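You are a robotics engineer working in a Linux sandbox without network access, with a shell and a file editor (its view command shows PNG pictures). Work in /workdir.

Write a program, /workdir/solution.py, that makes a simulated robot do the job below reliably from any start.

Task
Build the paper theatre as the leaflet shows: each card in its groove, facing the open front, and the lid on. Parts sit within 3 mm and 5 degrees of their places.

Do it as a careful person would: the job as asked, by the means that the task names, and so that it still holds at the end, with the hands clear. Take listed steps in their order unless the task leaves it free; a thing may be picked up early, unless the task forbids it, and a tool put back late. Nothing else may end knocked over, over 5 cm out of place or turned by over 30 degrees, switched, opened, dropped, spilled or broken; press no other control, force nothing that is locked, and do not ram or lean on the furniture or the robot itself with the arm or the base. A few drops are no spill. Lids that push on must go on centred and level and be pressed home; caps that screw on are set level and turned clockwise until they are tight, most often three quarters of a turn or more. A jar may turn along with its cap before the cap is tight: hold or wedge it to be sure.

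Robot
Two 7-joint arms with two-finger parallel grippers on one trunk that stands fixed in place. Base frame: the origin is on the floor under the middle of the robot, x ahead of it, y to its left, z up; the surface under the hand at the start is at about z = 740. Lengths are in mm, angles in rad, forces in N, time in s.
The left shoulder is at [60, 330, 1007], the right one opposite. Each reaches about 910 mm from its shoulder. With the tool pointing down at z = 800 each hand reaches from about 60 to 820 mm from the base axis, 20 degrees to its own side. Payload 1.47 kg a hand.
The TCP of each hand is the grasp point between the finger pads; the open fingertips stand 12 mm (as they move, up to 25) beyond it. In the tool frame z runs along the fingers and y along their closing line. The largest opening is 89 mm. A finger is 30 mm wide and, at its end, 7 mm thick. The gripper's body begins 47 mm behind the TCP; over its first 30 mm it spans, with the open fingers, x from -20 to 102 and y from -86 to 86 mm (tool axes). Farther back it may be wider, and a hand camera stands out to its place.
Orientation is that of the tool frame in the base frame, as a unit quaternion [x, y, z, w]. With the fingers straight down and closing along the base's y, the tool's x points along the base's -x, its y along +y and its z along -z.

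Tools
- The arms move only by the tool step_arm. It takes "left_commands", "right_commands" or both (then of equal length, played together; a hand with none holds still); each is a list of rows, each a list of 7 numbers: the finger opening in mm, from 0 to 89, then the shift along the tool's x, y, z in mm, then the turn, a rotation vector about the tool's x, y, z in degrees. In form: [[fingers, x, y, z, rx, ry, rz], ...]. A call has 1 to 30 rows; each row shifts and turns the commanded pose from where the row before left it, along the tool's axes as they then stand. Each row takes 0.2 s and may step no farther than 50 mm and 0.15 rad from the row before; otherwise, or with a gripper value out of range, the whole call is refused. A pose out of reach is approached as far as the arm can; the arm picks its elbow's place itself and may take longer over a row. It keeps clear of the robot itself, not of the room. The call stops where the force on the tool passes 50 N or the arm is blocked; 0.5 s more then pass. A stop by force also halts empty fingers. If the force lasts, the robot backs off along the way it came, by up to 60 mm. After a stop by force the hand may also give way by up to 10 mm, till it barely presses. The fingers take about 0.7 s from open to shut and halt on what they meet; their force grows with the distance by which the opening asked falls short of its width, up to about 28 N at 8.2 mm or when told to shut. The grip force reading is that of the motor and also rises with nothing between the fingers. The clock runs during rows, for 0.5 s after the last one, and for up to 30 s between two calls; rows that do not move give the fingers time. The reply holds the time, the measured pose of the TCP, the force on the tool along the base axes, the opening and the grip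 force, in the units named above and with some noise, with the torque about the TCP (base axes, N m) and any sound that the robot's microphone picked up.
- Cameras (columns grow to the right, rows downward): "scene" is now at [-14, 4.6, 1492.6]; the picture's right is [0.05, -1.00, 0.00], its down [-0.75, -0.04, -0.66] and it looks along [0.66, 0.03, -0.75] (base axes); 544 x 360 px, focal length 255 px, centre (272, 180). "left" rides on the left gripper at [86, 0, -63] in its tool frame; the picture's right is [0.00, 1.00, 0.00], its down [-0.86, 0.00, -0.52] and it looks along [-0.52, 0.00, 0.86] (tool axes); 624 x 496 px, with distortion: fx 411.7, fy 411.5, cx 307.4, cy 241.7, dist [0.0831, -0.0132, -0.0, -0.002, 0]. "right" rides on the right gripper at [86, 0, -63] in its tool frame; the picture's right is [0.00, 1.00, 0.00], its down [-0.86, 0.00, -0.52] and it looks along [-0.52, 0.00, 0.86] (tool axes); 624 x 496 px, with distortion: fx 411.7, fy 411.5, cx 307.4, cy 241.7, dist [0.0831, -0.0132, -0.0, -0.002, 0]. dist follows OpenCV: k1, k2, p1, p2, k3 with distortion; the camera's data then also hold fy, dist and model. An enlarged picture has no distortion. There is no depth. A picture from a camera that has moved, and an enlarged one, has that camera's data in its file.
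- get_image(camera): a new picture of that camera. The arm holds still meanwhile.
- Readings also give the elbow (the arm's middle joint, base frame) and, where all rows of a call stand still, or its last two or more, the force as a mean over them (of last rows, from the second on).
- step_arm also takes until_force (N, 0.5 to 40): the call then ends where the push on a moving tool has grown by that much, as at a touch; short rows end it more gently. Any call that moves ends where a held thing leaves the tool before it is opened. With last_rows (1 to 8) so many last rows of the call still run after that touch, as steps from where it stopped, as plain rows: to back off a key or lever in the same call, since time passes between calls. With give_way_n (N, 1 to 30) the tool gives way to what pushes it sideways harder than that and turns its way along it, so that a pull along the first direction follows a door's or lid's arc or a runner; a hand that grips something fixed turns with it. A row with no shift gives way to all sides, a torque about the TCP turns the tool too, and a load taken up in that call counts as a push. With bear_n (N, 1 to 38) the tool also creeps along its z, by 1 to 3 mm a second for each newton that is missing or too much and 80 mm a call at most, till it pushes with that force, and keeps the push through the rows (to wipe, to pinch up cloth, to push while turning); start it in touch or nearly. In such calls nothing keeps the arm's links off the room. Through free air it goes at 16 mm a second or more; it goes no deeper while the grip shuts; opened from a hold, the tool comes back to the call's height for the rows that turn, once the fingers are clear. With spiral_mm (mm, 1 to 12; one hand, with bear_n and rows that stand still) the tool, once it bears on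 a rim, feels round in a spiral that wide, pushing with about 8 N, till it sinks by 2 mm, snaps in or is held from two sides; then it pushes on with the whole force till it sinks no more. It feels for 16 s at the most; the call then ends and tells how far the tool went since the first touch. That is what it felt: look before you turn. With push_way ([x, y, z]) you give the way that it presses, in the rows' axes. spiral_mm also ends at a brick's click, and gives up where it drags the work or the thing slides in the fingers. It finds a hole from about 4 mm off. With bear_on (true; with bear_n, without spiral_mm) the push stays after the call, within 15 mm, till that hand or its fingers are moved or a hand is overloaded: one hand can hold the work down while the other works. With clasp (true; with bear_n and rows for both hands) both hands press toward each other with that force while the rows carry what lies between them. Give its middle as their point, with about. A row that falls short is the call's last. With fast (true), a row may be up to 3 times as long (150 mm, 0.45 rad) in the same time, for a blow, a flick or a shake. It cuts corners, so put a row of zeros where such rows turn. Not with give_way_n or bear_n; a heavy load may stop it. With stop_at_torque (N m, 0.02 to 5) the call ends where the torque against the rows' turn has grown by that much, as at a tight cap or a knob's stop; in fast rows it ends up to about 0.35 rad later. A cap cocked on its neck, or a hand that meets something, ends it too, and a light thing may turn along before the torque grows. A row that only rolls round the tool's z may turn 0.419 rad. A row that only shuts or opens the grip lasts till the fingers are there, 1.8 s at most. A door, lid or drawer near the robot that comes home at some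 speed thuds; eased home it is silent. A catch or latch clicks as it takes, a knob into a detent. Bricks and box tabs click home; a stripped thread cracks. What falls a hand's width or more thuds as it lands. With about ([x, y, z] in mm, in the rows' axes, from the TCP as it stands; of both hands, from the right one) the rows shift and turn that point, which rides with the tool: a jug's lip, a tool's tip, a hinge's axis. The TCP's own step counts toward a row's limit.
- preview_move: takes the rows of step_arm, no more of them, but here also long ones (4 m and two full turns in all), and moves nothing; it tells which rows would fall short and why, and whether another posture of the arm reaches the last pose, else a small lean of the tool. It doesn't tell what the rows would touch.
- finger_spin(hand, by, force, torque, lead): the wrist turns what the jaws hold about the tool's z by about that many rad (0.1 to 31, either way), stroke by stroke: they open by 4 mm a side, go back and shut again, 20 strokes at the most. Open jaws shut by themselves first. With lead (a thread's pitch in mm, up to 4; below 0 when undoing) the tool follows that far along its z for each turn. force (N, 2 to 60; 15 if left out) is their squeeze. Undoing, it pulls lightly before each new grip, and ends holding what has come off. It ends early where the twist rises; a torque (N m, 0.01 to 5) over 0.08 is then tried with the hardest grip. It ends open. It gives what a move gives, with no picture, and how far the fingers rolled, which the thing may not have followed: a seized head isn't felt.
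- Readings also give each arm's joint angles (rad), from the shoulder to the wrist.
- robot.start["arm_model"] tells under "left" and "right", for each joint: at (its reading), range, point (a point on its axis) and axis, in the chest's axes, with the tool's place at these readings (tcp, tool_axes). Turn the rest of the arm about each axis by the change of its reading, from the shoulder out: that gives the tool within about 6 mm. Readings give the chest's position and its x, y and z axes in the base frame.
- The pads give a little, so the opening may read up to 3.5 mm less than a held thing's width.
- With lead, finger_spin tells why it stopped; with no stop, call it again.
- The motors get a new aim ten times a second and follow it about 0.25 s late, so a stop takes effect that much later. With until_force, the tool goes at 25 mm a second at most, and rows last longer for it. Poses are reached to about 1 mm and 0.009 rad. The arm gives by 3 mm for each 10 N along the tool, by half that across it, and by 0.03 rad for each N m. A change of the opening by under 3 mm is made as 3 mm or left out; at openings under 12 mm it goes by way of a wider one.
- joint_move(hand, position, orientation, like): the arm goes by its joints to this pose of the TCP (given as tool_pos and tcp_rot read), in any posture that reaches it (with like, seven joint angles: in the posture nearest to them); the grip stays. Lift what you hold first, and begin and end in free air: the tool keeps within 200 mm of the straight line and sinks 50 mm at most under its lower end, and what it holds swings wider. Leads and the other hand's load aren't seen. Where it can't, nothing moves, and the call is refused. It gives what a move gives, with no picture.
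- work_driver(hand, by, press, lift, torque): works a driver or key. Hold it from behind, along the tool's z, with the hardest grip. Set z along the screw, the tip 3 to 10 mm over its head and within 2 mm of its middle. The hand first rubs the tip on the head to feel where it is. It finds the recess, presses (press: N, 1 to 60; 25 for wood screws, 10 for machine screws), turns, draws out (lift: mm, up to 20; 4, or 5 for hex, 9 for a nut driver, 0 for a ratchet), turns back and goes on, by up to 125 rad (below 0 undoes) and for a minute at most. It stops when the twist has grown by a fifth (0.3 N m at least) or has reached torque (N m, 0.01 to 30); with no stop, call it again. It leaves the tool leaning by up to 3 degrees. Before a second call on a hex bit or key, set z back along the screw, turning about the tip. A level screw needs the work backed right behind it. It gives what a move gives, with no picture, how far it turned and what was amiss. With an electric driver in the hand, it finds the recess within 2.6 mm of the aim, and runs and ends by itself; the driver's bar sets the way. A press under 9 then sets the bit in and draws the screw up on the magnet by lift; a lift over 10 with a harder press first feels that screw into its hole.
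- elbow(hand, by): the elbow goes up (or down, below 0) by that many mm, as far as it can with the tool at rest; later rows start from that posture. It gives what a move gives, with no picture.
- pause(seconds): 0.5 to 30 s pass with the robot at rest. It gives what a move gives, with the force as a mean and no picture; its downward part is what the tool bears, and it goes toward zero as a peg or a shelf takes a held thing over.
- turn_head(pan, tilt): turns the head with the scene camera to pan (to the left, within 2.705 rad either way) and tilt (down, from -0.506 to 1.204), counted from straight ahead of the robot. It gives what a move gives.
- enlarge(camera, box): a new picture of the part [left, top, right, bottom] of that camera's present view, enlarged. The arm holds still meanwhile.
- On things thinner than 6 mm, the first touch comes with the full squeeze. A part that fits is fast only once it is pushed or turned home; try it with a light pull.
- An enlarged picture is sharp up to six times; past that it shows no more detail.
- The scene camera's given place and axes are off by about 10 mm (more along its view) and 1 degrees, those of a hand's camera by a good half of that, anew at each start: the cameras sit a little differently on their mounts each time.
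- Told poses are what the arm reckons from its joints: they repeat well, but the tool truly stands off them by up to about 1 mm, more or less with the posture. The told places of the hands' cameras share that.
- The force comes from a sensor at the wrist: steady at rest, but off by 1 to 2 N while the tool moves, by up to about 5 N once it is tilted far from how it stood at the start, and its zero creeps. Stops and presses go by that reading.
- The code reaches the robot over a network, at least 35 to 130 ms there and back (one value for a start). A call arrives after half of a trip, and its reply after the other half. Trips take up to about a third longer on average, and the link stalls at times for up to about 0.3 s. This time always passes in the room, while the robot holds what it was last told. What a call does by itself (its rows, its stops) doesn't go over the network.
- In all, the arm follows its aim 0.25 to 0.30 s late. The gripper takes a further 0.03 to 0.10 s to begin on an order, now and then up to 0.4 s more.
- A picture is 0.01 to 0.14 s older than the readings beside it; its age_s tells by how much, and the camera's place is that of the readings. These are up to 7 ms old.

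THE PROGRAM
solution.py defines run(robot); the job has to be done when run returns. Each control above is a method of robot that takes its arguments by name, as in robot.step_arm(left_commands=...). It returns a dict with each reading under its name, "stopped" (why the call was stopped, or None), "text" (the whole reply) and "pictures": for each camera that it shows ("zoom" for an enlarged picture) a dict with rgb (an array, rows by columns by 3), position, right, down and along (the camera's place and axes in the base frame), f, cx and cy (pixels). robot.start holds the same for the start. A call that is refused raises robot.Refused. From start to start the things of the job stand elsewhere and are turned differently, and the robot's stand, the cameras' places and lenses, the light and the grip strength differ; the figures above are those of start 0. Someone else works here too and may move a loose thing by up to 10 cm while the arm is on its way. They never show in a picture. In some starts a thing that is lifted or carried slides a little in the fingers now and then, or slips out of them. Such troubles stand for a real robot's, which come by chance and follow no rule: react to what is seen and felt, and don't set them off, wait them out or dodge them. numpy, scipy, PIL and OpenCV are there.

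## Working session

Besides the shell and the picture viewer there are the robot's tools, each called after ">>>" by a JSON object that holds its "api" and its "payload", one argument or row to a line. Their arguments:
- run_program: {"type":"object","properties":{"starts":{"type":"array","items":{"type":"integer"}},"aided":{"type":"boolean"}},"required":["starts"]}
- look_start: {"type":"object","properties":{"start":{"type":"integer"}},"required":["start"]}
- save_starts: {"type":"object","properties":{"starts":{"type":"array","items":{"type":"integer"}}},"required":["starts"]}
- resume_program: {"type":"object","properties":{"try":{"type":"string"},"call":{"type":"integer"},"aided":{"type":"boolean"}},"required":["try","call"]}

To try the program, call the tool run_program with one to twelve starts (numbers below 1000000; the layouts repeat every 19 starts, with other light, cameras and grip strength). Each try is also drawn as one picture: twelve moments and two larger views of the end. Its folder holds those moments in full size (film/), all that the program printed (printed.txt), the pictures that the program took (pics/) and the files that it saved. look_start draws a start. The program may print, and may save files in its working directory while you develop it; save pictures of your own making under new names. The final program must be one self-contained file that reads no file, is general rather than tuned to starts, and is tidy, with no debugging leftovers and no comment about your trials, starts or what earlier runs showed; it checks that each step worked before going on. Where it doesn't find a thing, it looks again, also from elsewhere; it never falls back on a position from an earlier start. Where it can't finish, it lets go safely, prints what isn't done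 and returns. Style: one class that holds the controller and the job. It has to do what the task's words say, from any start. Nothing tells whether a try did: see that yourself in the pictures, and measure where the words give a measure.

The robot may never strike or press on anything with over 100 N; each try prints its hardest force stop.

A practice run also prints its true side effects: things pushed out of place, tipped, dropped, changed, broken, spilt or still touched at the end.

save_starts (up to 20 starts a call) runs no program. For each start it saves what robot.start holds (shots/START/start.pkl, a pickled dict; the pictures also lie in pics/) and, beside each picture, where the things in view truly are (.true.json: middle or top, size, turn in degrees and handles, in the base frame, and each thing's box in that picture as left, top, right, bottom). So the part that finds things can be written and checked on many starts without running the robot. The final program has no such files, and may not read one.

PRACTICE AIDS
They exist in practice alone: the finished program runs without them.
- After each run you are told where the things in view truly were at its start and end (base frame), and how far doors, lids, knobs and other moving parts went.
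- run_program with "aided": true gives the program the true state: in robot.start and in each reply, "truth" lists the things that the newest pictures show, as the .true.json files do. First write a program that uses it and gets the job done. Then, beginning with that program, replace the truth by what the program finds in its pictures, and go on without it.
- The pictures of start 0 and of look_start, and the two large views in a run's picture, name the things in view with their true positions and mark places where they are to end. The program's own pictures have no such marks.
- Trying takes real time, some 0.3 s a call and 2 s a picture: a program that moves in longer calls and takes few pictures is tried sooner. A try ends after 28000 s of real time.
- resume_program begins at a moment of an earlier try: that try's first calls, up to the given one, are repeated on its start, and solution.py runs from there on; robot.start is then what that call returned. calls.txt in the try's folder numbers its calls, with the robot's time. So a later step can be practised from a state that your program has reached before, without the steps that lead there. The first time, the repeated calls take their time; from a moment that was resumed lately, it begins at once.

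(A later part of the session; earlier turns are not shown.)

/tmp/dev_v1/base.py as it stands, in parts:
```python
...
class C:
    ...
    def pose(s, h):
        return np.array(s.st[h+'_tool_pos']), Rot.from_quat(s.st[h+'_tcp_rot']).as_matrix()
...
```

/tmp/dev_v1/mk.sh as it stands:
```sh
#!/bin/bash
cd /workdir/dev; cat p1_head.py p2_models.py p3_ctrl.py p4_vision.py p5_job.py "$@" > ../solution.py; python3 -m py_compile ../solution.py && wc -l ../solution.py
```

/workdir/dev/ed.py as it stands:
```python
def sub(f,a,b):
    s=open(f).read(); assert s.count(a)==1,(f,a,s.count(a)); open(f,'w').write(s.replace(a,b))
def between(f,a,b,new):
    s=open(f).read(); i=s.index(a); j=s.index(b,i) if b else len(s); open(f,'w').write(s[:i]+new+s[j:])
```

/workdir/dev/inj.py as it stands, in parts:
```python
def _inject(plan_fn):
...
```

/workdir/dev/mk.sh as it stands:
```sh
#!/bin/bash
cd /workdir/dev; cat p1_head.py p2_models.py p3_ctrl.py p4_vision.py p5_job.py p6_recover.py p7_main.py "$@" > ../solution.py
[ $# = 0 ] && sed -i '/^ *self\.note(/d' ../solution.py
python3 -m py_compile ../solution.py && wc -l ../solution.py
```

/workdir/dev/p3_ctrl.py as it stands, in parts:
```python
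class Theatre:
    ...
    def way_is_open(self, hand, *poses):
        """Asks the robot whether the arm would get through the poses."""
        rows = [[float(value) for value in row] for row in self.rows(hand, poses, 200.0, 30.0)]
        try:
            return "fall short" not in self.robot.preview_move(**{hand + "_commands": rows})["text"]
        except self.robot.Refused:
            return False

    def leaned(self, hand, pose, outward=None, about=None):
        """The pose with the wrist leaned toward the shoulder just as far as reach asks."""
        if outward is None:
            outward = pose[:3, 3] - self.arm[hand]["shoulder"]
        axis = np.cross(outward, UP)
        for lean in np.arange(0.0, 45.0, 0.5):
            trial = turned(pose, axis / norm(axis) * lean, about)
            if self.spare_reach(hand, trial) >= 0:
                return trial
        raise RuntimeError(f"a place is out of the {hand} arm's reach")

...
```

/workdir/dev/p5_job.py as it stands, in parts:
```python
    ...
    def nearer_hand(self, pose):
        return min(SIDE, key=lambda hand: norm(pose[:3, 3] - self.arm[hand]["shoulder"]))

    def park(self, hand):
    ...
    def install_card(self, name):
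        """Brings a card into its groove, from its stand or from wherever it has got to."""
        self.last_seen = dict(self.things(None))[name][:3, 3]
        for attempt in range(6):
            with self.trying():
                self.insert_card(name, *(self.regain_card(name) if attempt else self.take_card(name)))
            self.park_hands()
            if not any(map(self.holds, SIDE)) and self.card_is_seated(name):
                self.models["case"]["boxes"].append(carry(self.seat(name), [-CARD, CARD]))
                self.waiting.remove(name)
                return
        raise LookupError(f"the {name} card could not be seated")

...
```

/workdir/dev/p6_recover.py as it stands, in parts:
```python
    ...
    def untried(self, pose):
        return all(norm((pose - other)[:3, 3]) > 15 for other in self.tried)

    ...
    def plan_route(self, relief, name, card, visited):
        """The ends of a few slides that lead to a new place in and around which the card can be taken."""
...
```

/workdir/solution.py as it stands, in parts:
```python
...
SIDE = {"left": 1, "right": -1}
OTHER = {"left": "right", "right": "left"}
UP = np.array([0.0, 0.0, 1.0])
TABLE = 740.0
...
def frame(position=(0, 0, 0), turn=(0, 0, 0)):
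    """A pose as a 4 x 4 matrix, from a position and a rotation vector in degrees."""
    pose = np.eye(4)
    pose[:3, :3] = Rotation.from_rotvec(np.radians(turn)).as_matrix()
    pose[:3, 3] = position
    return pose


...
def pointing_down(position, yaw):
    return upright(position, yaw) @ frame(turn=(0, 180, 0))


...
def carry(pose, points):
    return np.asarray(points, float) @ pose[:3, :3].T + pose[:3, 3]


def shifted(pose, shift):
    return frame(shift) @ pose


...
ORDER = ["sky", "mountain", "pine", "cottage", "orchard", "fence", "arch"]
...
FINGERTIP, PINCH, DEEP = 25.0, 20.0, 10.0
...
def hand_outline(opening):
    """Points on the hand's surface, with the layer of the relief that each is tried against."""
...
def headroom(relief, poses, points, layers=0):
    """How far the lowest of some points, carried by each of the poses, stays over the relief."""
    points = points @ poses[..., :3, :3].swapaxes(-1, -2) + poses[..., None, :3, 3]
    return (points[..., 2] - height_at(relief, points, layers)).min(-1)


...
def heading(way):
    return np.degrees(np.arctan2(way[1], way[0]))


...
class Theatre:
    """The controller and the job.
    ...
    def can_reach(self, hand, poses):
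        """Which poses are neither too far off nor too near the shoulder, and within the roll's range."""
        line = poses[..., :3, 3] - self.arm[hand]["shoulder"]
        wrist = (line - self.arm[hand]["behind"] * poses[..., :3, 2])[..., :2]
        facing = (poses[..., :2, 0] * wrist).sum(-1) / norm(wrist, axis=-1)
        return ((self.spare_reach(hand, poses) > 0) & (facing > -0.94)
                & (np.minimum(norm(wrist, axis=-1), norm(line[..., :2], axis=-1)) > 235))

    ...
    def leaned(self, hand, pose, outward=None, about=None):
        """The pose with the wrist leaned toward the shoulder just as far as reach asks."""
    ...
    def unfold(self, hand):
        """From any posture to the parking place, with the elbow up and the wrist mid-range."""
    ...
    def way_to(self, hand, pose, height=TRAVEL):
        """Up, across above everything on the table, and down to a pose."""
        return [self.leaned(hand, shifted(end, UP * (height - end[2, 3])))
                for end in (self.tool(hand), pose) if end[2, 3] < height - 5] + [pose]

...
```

```bash
cd /workdir/runs/068_start603; ls pics | grep png | tr '\n' ' ' | fold -w 200
```

```text
000_left.png 000_right.png 000_scene.png 008_scene.png 009_zoom.png 010_zoom.png 011_zoom.png 014_left.png 017_left.png 019_left.png 022_left.png 025_zoom.png 026_scene.png 038_left.png 041_left.png 0
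43_left.png 046_left.png 050_right.png 053_right.png 055_right.png 058_right.png 061_zoom.png 062_zoom.png 063_zoom.png 064_zoom.png 067_right.png 074_zoom.png 075_right.png 077_zoom.png 078_right.png
 086_zoom.png 089_left.png 096_zoom.png 097_left.png 099_zoom.png 100_left.png 109_zoom.png 112_left.png 119_zoom.png 120_left.png 122_zoom.png 123_left.png 130_zoom.png 132_right.png 139_zoom.png 140
_right.png 142_zoom.png 143_right.png 150_zoom.png 153_left.png 159_zoom.png 160_left.png 162_zoom.png 163_left.png 170_zoom.png 173_right.png 179_zoom.png 180_right.png 182_zoom.png 183_right.png 192
_zoom.png 195_left.png 201_zoom.png 202_left.png 204_zoom.png 205_left.png 212_zoom.png 214_right.png 221_zoom.png 222_right.png 224_zoom.png 225_right.png 233_right.png 235_zoom.png 236_zoom.png 237_
zoom.png 238_zoom.png 240_left.png 242_left.png 245_left.png 251_zoom.png 252_left.png 254_zoom.png 255_left.png 262_left.png 
```

```bash
cd /workdir/dev; cat > x19.py <<'EOF'

def run(robot):
    t = Theatre(robot)
    for hand in SIDE: t.unfold(hand)
    texts = {}
    for hand in SIDE:
        print(hand, 'rows x; cols y (to the other side); per cell: geometric ok / of those preview ok, of 4 rolls')
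        for x in (230, 280, 330, 380, 450, 520):
            out = f'{x}: '
            for y in (50, 120, 190, 260, 330, 400):
                g = p = 0
                for roll in (0, 90, 180, 270):
                    try: pose = t.leaned(hand, pointing_down((x, -SIDE[hand] * y, TABLE + 30), roll))
                    except RuntimeError: continue
                    if t.can_reach(hand, (pose @ frame((0, 0, -8)))[None]).all() and pose[2, 2] < -0.82:
                        g += 1
                        try:
                            rows = [[float(v) for v in row] for row in t.rows(hand, t.way_to(hand, pose), 200.0, 30.0)]
                            text = robot.preview_move(**{hand + '_commands': rows})['text']
                        except Exception as e: text = 'fall short ' + str(e)
                        p += 'fall short' not in text
                        if 'fall short' in text: texts[hand, x, y] = text[:260]
                out += f' {p}/{g}'
            print(out)
    for k in list(texts)[::5]: print(k, texts[k])
EOF
./mk.sh x19.py; sed -i '/^ *self\.note(/d' ../solution.py; cat ../runs/068_start606/pics/335_left.json | head -c 600
```

```text
1703 ../solution.py
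{"position": [339.8, 389.1, 1060.4], "right": [0.9639, 0.2661, -0.0002], "down": [0.2274, -0.8236, 0.5197], "along": [0.1381, -0.501, -0.8544], "f": 411.7, "cx": 307.4, "cy": 241.7, "fy": 411.5, "dist": [0.0831, -0.0132, -0.0, -0.002, 0], "model": "radial", "age_s": 0.047}
```

>>> {"api": "run_program", "payload": {
  "starts": [606]
}}

```text
start 606: the program ran to its end; ended at 32 s after 274 calls; force stops 0; side effects: none; picture: runs/069_start606/film.png
truly, at the start (base frame, mm): theatre case middle [626.0, 99.0, 791.0], turned 125.0 degrees; sky card middle [708.0, -260.0, 791.0], turned -92.0 degrees; mountain card middle [564.0, 303.0, 791.0], turned -88.0 degrees; pine card middle [640.0, 445.0, 791.0], turned -88.0 degrees; cottage card middle [613.0, -262.0, 791.0], turned -92.0 degrees; orchard card middle [485.0, 441.0, 791.0], turned -88.0 degrees; fence card middle [662.0, -124.0, 791.0], turned -92.0 degrees; arch card middle [722.0, 307.0, 791.0], turned -88.0 degrees; theatre lid middle [518.0, -130.0, 763.0], turned -92.0 degrees; paper theatre parts board middle [597.0, -187.0, 749.0], turned -92.0 degrees
truly, at the end (base frame, mm): theatre case middle [626.0, 99.0, 791.0], turned 125.0 degrees; sky card middle [708.0, -260.0, 791.0], turned -92.0 degrees; mountain card middle [564.0, 303.0, 791.0], turned -88.0 degrees; pine card middle [640.0, 445.0, 791.0], turned -88.0 degrees; cottage card middle [613.0, -262.0, 791.0], turned -92.0 degrees; orchard card middle [485.0, 441.0, 791.0], turned -88.0 degrees; fence card middle [662.0, -124.0, 791.0], turned -92.0 degrees; arch card middle [722.0, 307.0, 791.0], turned -88.0 degrees; theatre lid middle [518.0, -130.0, 763.0], turned -92.0 degrees; paper theatre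 parts board middle [603.0, 374.0, 749.0], turned -88.0 degrees; paper theatre parts board middle [597.0, -187.0, 749.0], turned -92.0 degrees
left rows x; cols y (to the other side); per cell: geometric ok / of those preview ok, of 4 rolls
230:  4/4 4/4 3/3 2/3 2/3 2/3
280:  4/4 4/4 4/4 4/4 3/3 4/4
330:  4/4 4/4 4/4 4/4 4/4 4/4
380:  4/4 4/4 4/4 4/4 4/4 4/4
450:  4/4 4/4 4/4 4/4 4/4 4/4
520:  4/4 4/4 4/4 4/4 4/4 0/0
right rows x; cols y (to the other side); per cell: geometric ok / of those preview ok, of 4 rolls
230:  4/4 4/4 3/3 2/3 2/3 2/3
280:  4/4 4/4 4/4 4/4 3/3 4/4
330:  4/4 4/4 4/4 4/4 4/4 4/4
380:  4/4 4/4 4/4 4/4 4/4 4/4
450:  4/4 4/4 4/4 4/4 4/4 4/4
520:  4/4 4/4 4/4 4/4 4/4 0/0
('left', 230, 260) left hand would fall short: row 5, 6, 7 (row 5: the arm would meet the other arm; short by 46.0 mm and 0.087 rad; another posture of the arm reaches the last pose)
('right', 230, 400) right hand would fall short: row 6, 7 (row 6: the arm would meet the other arm; short by 90.0 mm and 0.052 rad; another posture of the arm reaches the last pose)
```

```bash
cd /workdir/dev; mkdir -p v6; cp p[1-7]_{head,models,ctrl,vision,job,recover,main}.py v6/ 2>/dev/null; ls v6; cat ed.py; grep -n "way_is_open" -A7 p3_ctrl.py | head -20; grep -n "def best_grasp" -A10 p6_recover.py; grep -n "def press" -A22 p6_recover.py; grep -n "def way_to" -B2 -A10 p4_vision.py p5_job.py; cat h.py; cat x17.py
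```

```text
p1_head.py
p2_models.py
p3_ctrl.py
p4_vision.py
p5_job.py
p6_recover.py
p7_main.py
def sub(f,a,b):
    s=open(f).read(); assert s.count(a)==1,(f,a,s.count(a)); open(f,'w').write(s.replace(a,b))
def between(f,a,b,new):
    s=open(f).read(); i=s.index(a); j=s.index(b,i) if b else len(s); open(f,'w').write(s[:i]+new+s[j:])
68:    def way_is_open(self, hand, *poses):
69-        """Asks the robot whether the arm would get through the poses."""
70-        rows = [[float(value) for value in row] for row in self.rows(hand, poses, 200.0, 30.0)]
71-        try:
72-            return "fall short" not in self.robot.preview_move(**{hand + "_commands": rows})["text"]
73-        except self.robot.Refused:
74-            return False
75-
142:    def best_grasp(self, relief, card):
143-        """The best new hold that an arm can get to, as (hand, hold), or None."""
144-        grasps = [(hand, hold) for hand, hold in self.grasps(relief, card) if self.untried(card @ hold.pose)]
145-        for hand, hold in grasps[:4] + grasps[4::len(grasps) // 10 + 1]:
146-            pose = card @ hold.pose
147-            if self.way_is_open(hand, *self.way_to(hand, pose @ frame((0, 0, -30))), pose):
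148-                return hand, hold
149-        return None
150-
151-    def draw_near(self, hand, name, card, pose):
152-        """Stops short of a pose by a card and looks again; gives the card's pose, or None if it is gone."""
247:    def press(self, relief, card, shift, spots):
248-        """A hand and the poses in which its shut fingertips slide a card by one of the spots, or None."""
249-        tip = np.array([(x, y, fingertip(0)) for x in (-15, 15) for y in (-6.5, 6.5)])
250-        along = np.abs(card[:3, [0, 2]].T @ shift) / norm(shift)
251-        local = np.abs(carry(inv(card), spots))[:, [0, 2]] > CARD[[0, 2]] - 5
252-        order = np.argsort((spots - card[:3, 3]) @ shift / norm(shift) + 150 * local @ along)
253-        for spot, roll in product(spots[order], (0, 180, 90, 270, 45, 135, 225, 315)):
254-            for hand in (self.nearer_hand(card), OTHER[self.nearer_hand(card)]):
255-                with suppress(RuntimeError):
256-                    ends = [self.leaned(hand, pointing_down(spot + end + UP * FINGERTIP, heading(shift) + roll))
257-                            for end in (0, shift)]
258-                    pose = min(ends, key=lambda end: -end[2, 2])
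259-                    corners = carry(pose, tip)
260-                    lowest = corners[corners[:, 2] < corners[:, 2].min() + 1].mean(0)
261-                    poses = np.array([shifted(pose, at + UP - lowest) for at in np.linspace(spot, spot + shift, 12)])
262-                    if (pose[2, 2] < -0.82 and self.untried(poses[0])
263-                            and (headroom(relief, poses, *hand_outline(0)) > -1).all()
264-                            and self.can_reach(hand, shifted(poses, pose[:3, 2] * -8)).all()):
265-                        return hand, poses[0], poses[-1]
266-        return None
267-
268-    def plan_route(self, relief, name, card, visited):
269-        """The ends of a few slides that lead to a new place in and around which the card can be taken."""
p5_job.py-18-            self.park(hand)
p5_job.py-19-
p5_job.py:20:    def way_to(self, hand, pose, height=TRAVEL):
p5_job.py-21-        """Up, across above everything on the table, and down to a pose."""
p5_job.py-22-        return [self.leaned(hand, shifted(end, UP * (height - end[2, 3])))
p5_job.py-23-                for end in (self.tool(hand), pose) if end[2, 3] < height - 5] + [pose]
p5_job.py-24-
p5_job.py-25-    def travel(self, hand, pose, height=TRAVEL):
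p5_job.py-26-        return self.move(hand, *self.way_to(hand, pose, height))
p5_job.py-27-
p5_job.py-28-    def hover(self, hand, point, yaw, aside=0.0, back=20.0):
p5_job.py-29-        """Brings the hand over a point so that its camera has what lies below in view."""
p5_job.py-30-        self.park(OTHER[hand])

import glob
def resumed(robot, name, index):
    d = sorted(glob.glob(f'/workdir/runs/{name}*'))[-1]
    l = pickle.load(open(d + '/views.pkl', 'rb'))[index]
    st = dict(robot.start)
    if 'arm_model' not in st: st['arm_model'] = pickle.load(open('/workdir/shots/0/start.pkl', 'rb'))['arm_model']
    robot.start = st
    t = Theatre(robot); t.mount = dict(l['mount']); t.place = dict(l['place'])
    t.opening = {h: (0.0 if st[h + '_finger_gap'] < 4 else round(st[h + '_finger_gap'])) for h in SIDE}
    t.overview = t.look('scene')
    return t
def true(t, name):
    for th in t.state.get('truth', []) or []:
        if name in th['name']: return {k: th[k] for k in ('centre', 'yaw', 'tilt', 'foot_top_z') if k in th}
def touch(t, h, x, y, yaw, op, force=3, tilt=(0, 0, 0), z=740, down=6):
    t.opening[h] = op
    tip = 25 - 0.0021 * (op - 15) ** 2
    def at(d): return turned(pointing_down((x, y, z + tip + d), yaw), tilt, (x, y, z + d))
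    t.travel(h, at(12 + 0.3 * norm(tilt)))
    t.move(h, at(-down), step=1.5, until=3)
    if force: t.play(h, t.still(h, 5), bear_n=force)
    t.note('touch', op, t.tool(h), t.state[h + '_wrist_force']); t.track(h, t.tool(h))
def up(t, h, name=None):
    t.track(h, t.tool(h)); t.move(h, shifted(t.tool(h), UP * 60))
    if name: t.zoom(t.tool(h)[:3, 3] - UP * 80, 500); t.note(name, true(t, name))
def slide(t, h, shift, force, step=10, parts=2):
    for i in range(parts):
        o = {'bear_n': force} if force else {}
        t.play(h, t.rows(h, [shifted(t.aim[h], np.array(shift) / parts)], step), **o)
        t.aim[h] = shifted(t.aim[h], np.array(shift) / parts); t.track(h, t.aim[h])
        t.note('  slid', t.tool(h)[:3, 3], t.state[h + '_wrist_force'])
def scoop(t, h, near, yaw, L, flip, push, gap=40.0, t0=3.0, t1=20.0, over=0.2, floor=740.0, step=4, shots=()):
    """near: middle of the near edge; yaw: frame whose +y is the push direction."""
    t.opening[h] = gap
    tip = 25 - 0.0021 * (gap - 15) ** 2
    E = upright((*near, floor), yaw)
    def at(y, z, tilt): return E @ frame((0, y, z), (tilt, 0, 0)) @ pointing_down((0, gap / 2, tip), 180 * flip)
    t.travel(h, at(-8, 12, t0))
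    t.move(h, at(-8, -6, t0), step=1.5, until=3)
    t.play(h, t.still(h, 5), bear_n=1.5); t.track(h, t.tool(h))
    P = lambda: carry(inv(E) @ t.tool(h), (0, gap / 2 * (1 if flip else -1), tip))
    t.note('down', P(), t.state[h + '_wrist_force'])
    z0 = P()[2]
    t.play(h, t.rows(h, [at(push, P()[2], t0)], 3), bear_n=1.5); t.track(h, t.tool(h))
    t.note(' push', P(), t.state[h + '_wrist_force']); z0 = P()[2]
    y0 = P()[1]
    way = []
    for a in np.radians(np.arange(2, 41, 2)):
        way.append(at(y0 + L * (1 - np.cos(a)) + over * L * np.sin(a), z0 + L * np.sin(a), t0 + (t1 - t0) * min(a / 0.5, 1)))
    t.move(h, *way, step=step); t.note('arc', P(), t.state[h + '_wrist_force'])
    t.zoom(carry(E, (0, y0 + 45, 40)), 300); t.look(h)
    a = np.radians(90 - t1); y1 = y0 + L + over * L * 0.4
    t.move(h, at(y1 - (L - 20) * np.cos(a) - 10, z0 + (L - 20) * np.sin(a), t1), step=4); t.note('up', P(), t.state[h + '_wrist_force'])
    t.zoom(carry(E, (0, y0 + 45, 40)), 300); t.look(h)
    t.grip(h, 0.0); t.note('shut', t.state[h + '_wrist_force'])
    t.move(h, shifted(t.tool(h), UP * 40), step=10)
    t.zoom(carry(E, (0, y0 + 45, 40)), 300); t.look(h)
def push(t, h, card, edge, length, radius=None, op=60.0, force=6, step=8, floor=740.0, pitch=2.0):
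    """card: flat frame (x width, y toward top); edge: 0..3 quarter turns of the push direction from +x."""
    half = (60, 45)[edge % 2]; t.opening[h] = op; tip = 25 - 0.0021 * (op - 15) ** 2
    F = card @ frame(turn=(0, 0, 90 * edge))
    def moved(s): return F @ (frame((s, 0, 0)) if radius is None or s < 0 else frame((0, radius, 0), (0, 0, np.degrees(s / radius))) @ frame((0, -radius, 0)))
    holds = [frame((-half, 0, 0), (0, pitch, 0)) @ pointing_down((-15, 0, tip), f) for f in (0, 180)]
    hold = min(holds, key=lambda q: max(abs(t.split(h, moved(s) @ q)[1]) for s in (0, length)))
    start = moved(-7) @ hold
    t.travel(h, shifted(start, UP * 12)); t.move(h, shifted(start, UP * -6), step=1.5, until=3)
    t.play(h, t.still(h, 4), bear_n=force); t.track(h, t.tool(h)); dz = t.aim[h][2, 3] - start[2, 3]
    t.note('down', dz, t.state[h + '_wrist_force'])
    t.play(h, t.rows(h, [shifted(moved(s) @ hold, UP * dz) for s in np.linspace(0, length, int(length / step) + 1)], step + 4) + t.still(h), bear_n=force)
    t.note('pushed', t.state[h + '_wrist_force'], inv(moved(length) @ hold) @ t.tool(h)); t.track(h, t.tool(h))
    t.move(h, t.aim[h] @ frame((0, 0, -3)), shifted(t.aim[h], UP * 120))
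    t.look(h)
    return moved(length) @ frame(turn=(0, 0, -90 * edge))
def stock(t, start, name):
    import json
    tr = {}
    for c in ('scene', 'left', 'right'):
        for th in json.load(open(f'/workdir/shots/{start % 19}/pics/000_{c}.true.json'))['things']: tr[th['name'].replace(' card', '').replace('theatre ', '')] = th
    for b, names in STANDS.items():
        n = [n for n in names if n in tr][0]; t.place.setdefault(b, upright((*tr[n]['centre'][:2], TABLE), tr[n]['yaw']) @ frame((-names[n][0], -names[n][1], 0)))
    t.place.setdefault('lid', upright((*tr['lid']['centre'][:2], 758), tr['lid']['yaw']))
    t.waiting = ORDER[ORDER.index(name):]
    for n in ORDER[:ORDER.index(name)]: t.models["case"]["boxes"].append(carry(t.seat(n), [-CARD, CARD]))

def _run(robot):
    t = resumed(robot, '063_start444', 63); name = 'arch'; t.waiting = ['arch']
    for n in ORDER[:6]: t.models["case"]["boxes"].append(carry(t.seat(n), [-CARD, CARD]))
    held = frame((-0.28, 0.58, 54.84), (179.88, -0.23, -0.11))
    held = t.ease_out('left', name, held, -0.4); t.note('OUT', held, t.load('left'))
    t.insert_card(name, 'left', held); t.park_hands(); t.card_is_seated(name)
```

```bash
cd /workdir/dev; cat > e8.py <<'EOF'
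from ed import *
between('p3_ctrl.py', '    def way_is_open(', '    def leaned(', '')
sub('p5_job.py', '''    def hover(self, hand, point''', '''    def can_get_to(self, hand, first, last):
        """Parks the other hand and asks the robot whether this one would travel to a pose and on to another."""
        self.park(OTHER[hand])
        rows = np.array(self.rows(hand, [*self.way_to(hand, first), last], 200.0, 30.0)).tolist()
        try:
            return "fall short" not in self.robot.preview_move(**{hand + "_commands": rows})["text"]
        except self.robot.Refused:
            return False

    def hover(self, hand, point''')
sub('p6_recover.py', 'self.way_is_open(hand, *self.way_to(hand, pose @ frame((0, 0, -30))), pose)', 'self.can_get_to(hand, pose @ frame((0, 0, -30)), pose)')
between('p6_recover.py', '        for spot, roll in product(spots[order]', '    def plan_route(', '''        near = self.nearer_hand(card)
        for spot, hand, roll in product(spots[order], (near, OTHER[near]), (0, 180, 90, 270, 45, 135, 225, 315)):
            with suppress(RuntimeError):
                ends = [self.leaned(hand, pointing_down(spot + end + UP * FINGERTIP, heading(shift) + roll))
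                        for end in (0, shift)]
                pose = min(ends, key=lambda end: -end[2, 2])
                corners = carry(pose, tip)
                lowest = corners[corners[:, 2] < corners[:, 2].min() + 1].mean(0)
                poses = np.array([shifted(pose, at + UP - lowest) for at in np.linspace(spot, spot + shift, 12)])
                if (pose[2, 2] < -0.82 and self.untried(poses[0])
                        and (headroom(relief, poses, *hand_outline(0)) > -1).all()
                        and self.can_reach(hand, shifted(poses, pose[:3, 2] * -8)).all()
                        and (hand == near or self.can_get_to(hand, poses[0], poses[-1]))):
                    return hand, poses[0], poses[-1]
        return None

''')
EOF
python3 e8.py; grep -n "for attempt in range(6)" p*_job.py p6_recover.py; sed -i 's/for attempt in range(6):/for attempt in range(8):/' p5_job.py; ./mk.sh; awk 'length>120' ../solution.py; python3 unused.py; diff final_068.py ../solution.py | head -90
cat > x20.py <<'EOF'
LOW, SHARE = 0.2, 1.0
_inject(lambda rng: [str(n) for n in rng.choice(ORDER, 3, replace=False)])
EOF
./mk.sh debug.py dbg2.py inj.py x20.py; cat sm.sh mg.py
```

```text
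p5_job.py:316:        for attempt in range(6):
p5_job.py:396:        for attempt in range(6):
1663 ../solution.py
unused top ['__init__', 'run']
544,551d543
<     def way_is_open(self, hand, *poses):
<         """Asks the robot whether the arm would get through the poses."""
<         rows = [[float(value) for value in row] for row in self.rows(hand, poses, 200.0, 30.0)]
<         try:
<             return "fall short" not in self.robot.preview_move(**{hand + "_commands": rows})["text"]
<         except self.robot.Refused:
<             return False
< 
856a849,857
>     def can_get_to(self, hand, first, last):
>         """Parks the other hand and asks the robot whether this one would travel to a pose and on to another."""
>         self.park(OTHER[hand])
>         rows = np.array(self.rows(hand, [*self.way_to(hand, first), last], 200.0, 30.0)).tolist()
>         try:
>             return "fall short" not in self.robot.preview_move(**{hand + "_commands": rows})["text"]
>         except self.robot.Refused:
>             return False
> 
1131c1132
<         for attempt in range(6):
---
>         for attempt in range(8):
1207c1208
<         for attempt in range(6):
---
>         for attempt in range(8):
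1360c1361
<             if self.way_is_open(hand, *self.way_to(hand, pose @ frame((0, 0, -30))), pose):
---
>             if self.can_get_to(hand, pose @ frame((0, 0, -30)), pose):
1464,1476c1465,1478
<         for spot, roll in product(spots[order], (0, 180, 90, 270, 45, 135, 225, 315)):
<             for hand in (self.nearer_hand(card), OTHER[self.nearer_hand(card)]):
<                 with suppress(RuntimeError):
<                     ends = [self.leaned(hand, pointing_down(spot + end + UP * FINGERTIP, heading(shift) + roll))
<                             for end in (0, shift)]
<                     pose = min(ends, key=lambda end: -end[2, 2])
<                     corners = carry(pose, tip)
<                     lowest = corners[corners[:, 2] < corners[:, 2].min() + 1].mean(0)
<                     poses = np.array([shifted(pose, at + UP - lowest) for at in np.linspace(spot, spot + shift, 12)])
<                     if (pose[2, 2] < -0.82 and self.untried(poses[0])
<                             and (headroom(relief, poses, *hand_outline(0)) > -1).all()
<                             and self.can_reach(hand, shifted(poses, pose[:3, 2] * -8)).all()):
<                         return hand, poses[0], poses[-1]
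---
>         near = self.nearer_hand(card)
>         for spot, hand, roll in product(spots[order], (near, OTHER[near]), (0, 180, 90, 270, 45, 135, 225, 315)):
>             with suppress(RuntimeError):
>                 ends = [self.leaned(hand, pointing_down(spot + end + UP * FINGERTIP, heading(shift) + roll))
>                         for end in (0, shift)]
>                 pose = min(ends, key=lambda end: -end[2, 2])
>                 corners = carry(pose, tip)
>                 lowest = corners[corners[:, 2] < corners[:, 2].min() + 1].mean(0)
>                 poses = np.array([shifted(pose, at + UP - lowest) for at in np.linspace(spot, spot + shift, 12)])
>                 if (pose[2, 2] < -0.82 and self.untried(poses[0])
>                         and (headroom(relief, poses, *hand_outline(0)) > -1).all()
>                         and self.can_reach(hand, shifted(poses, pose[:3, 2] * -8)).all()
>                         and (hand == near or self.can_get_to(hand, poses[0], poses[-1]))):
>                     return hand, poses[0], poses[-1]
1764 ../solution.py
#!/bin/bash
# summary of a batch: ./sm.sh 036
for d in /workdir/runs/$1_*; do python3 - $d <<'P'
import sys,re
L=open(sys.argv[1]+'/log.txt').read().splitlines(); out=sys.argv[1].split('/')[-1]+':'
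for l in L:
    w=l.split()
    if len(w)<3: continue
    if w[2]=='INJECT': out+=f'\n  {w[1]} {w[3]} {w[4]}:'
    elif w[2]=='find_fallen' and (not out.endswith(')')) and '<' in l: p=[float(x) for x in l[l.rindex('<')+1:].split()[:3]]; last=f' ({p[0]:.0f},{p[1]:.0f},{p[2]-740:.0f})'; out+=last if out[-1] in ':-.' else ''
    elif w[2]=='grasp' and w[3]!='None': out+=f' {w[3][0]}{w[5]}{"p" if w[6]=="b0" else "s"}'
    elif w[2]=='pick_up': out+='+' if w[-1]=='True' else '-'
    elif w[2]=='plan_route': out+=f' plan{l.count(chr(91))-1}'
    elif w[2]=='touched': out+=' D' if w[3]=='True' and abs(float(w[4]))<4 else ' d?'
    elif w[2]=='hand_over': out+=' H'
    elif w[2]=='card_is_seated' and out[-1] not in ':.' and w[-1]=='True': out+=' seated.'
    elif w[2]=='RAISED': out+=f' [{w[1]} '+' '.join(w[4:])+']'
    elif w[2:4]==['fallen','lid']: out+=f' lid?{w[4]},{w[5]}'
    elif w[2:4]==['lid','on']: out+=f' on:{w[4]}'
    elif 'Error' in l and 'raise' not in l: out+=' '+l
    elif 'limit' in l or ('STOP' in l and 'by as much' not in l and 'left the' not in l): out+=' !'+w[1]
print(out)
P
done
# margins of a batch
import sys,glob,re
for d in sorted(glob.glob(f'/workdir/runs/{sys.argv[1]}_*')):
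    L=open(d+'/log.txt').read().splitlines(); m={}
    def put(k,v,tag=''): m[k]=min(m.get(k,(9,'')),(v,tag))
    for l in L:
        w=l.replace('[',' ').replace(']',' ').split()
        if len(w)<4: continue
        if w[2]=='sight': put('sightcase',float(w[4])); put('sightpart',float(w[5]),w[3])
        if w[2]=='seated': put('seat',min(float(w[4]),float(w[5])),w[3])
        if w[2]=='locate' and 'scene' not in w[3] and w[4]=='standing': put('stand',float(w[7]),w[5])
        if w[2]=='locate' and 'scene' not in w[3] and w[4] in('case','lid'): put('h'+w[4],float(w[6]))
    print(d[-3:],' '.join(f'{k}:{v[0]:.2f}{v[1][:3]}' for k,v in m.items()),'|',sum('blocked' in l for l in L),open(d+'/calls.txt').read().split('\n')[-2].split()[0],open(d+'/printed.txt').read().replace('\n',' ')[:150])
```

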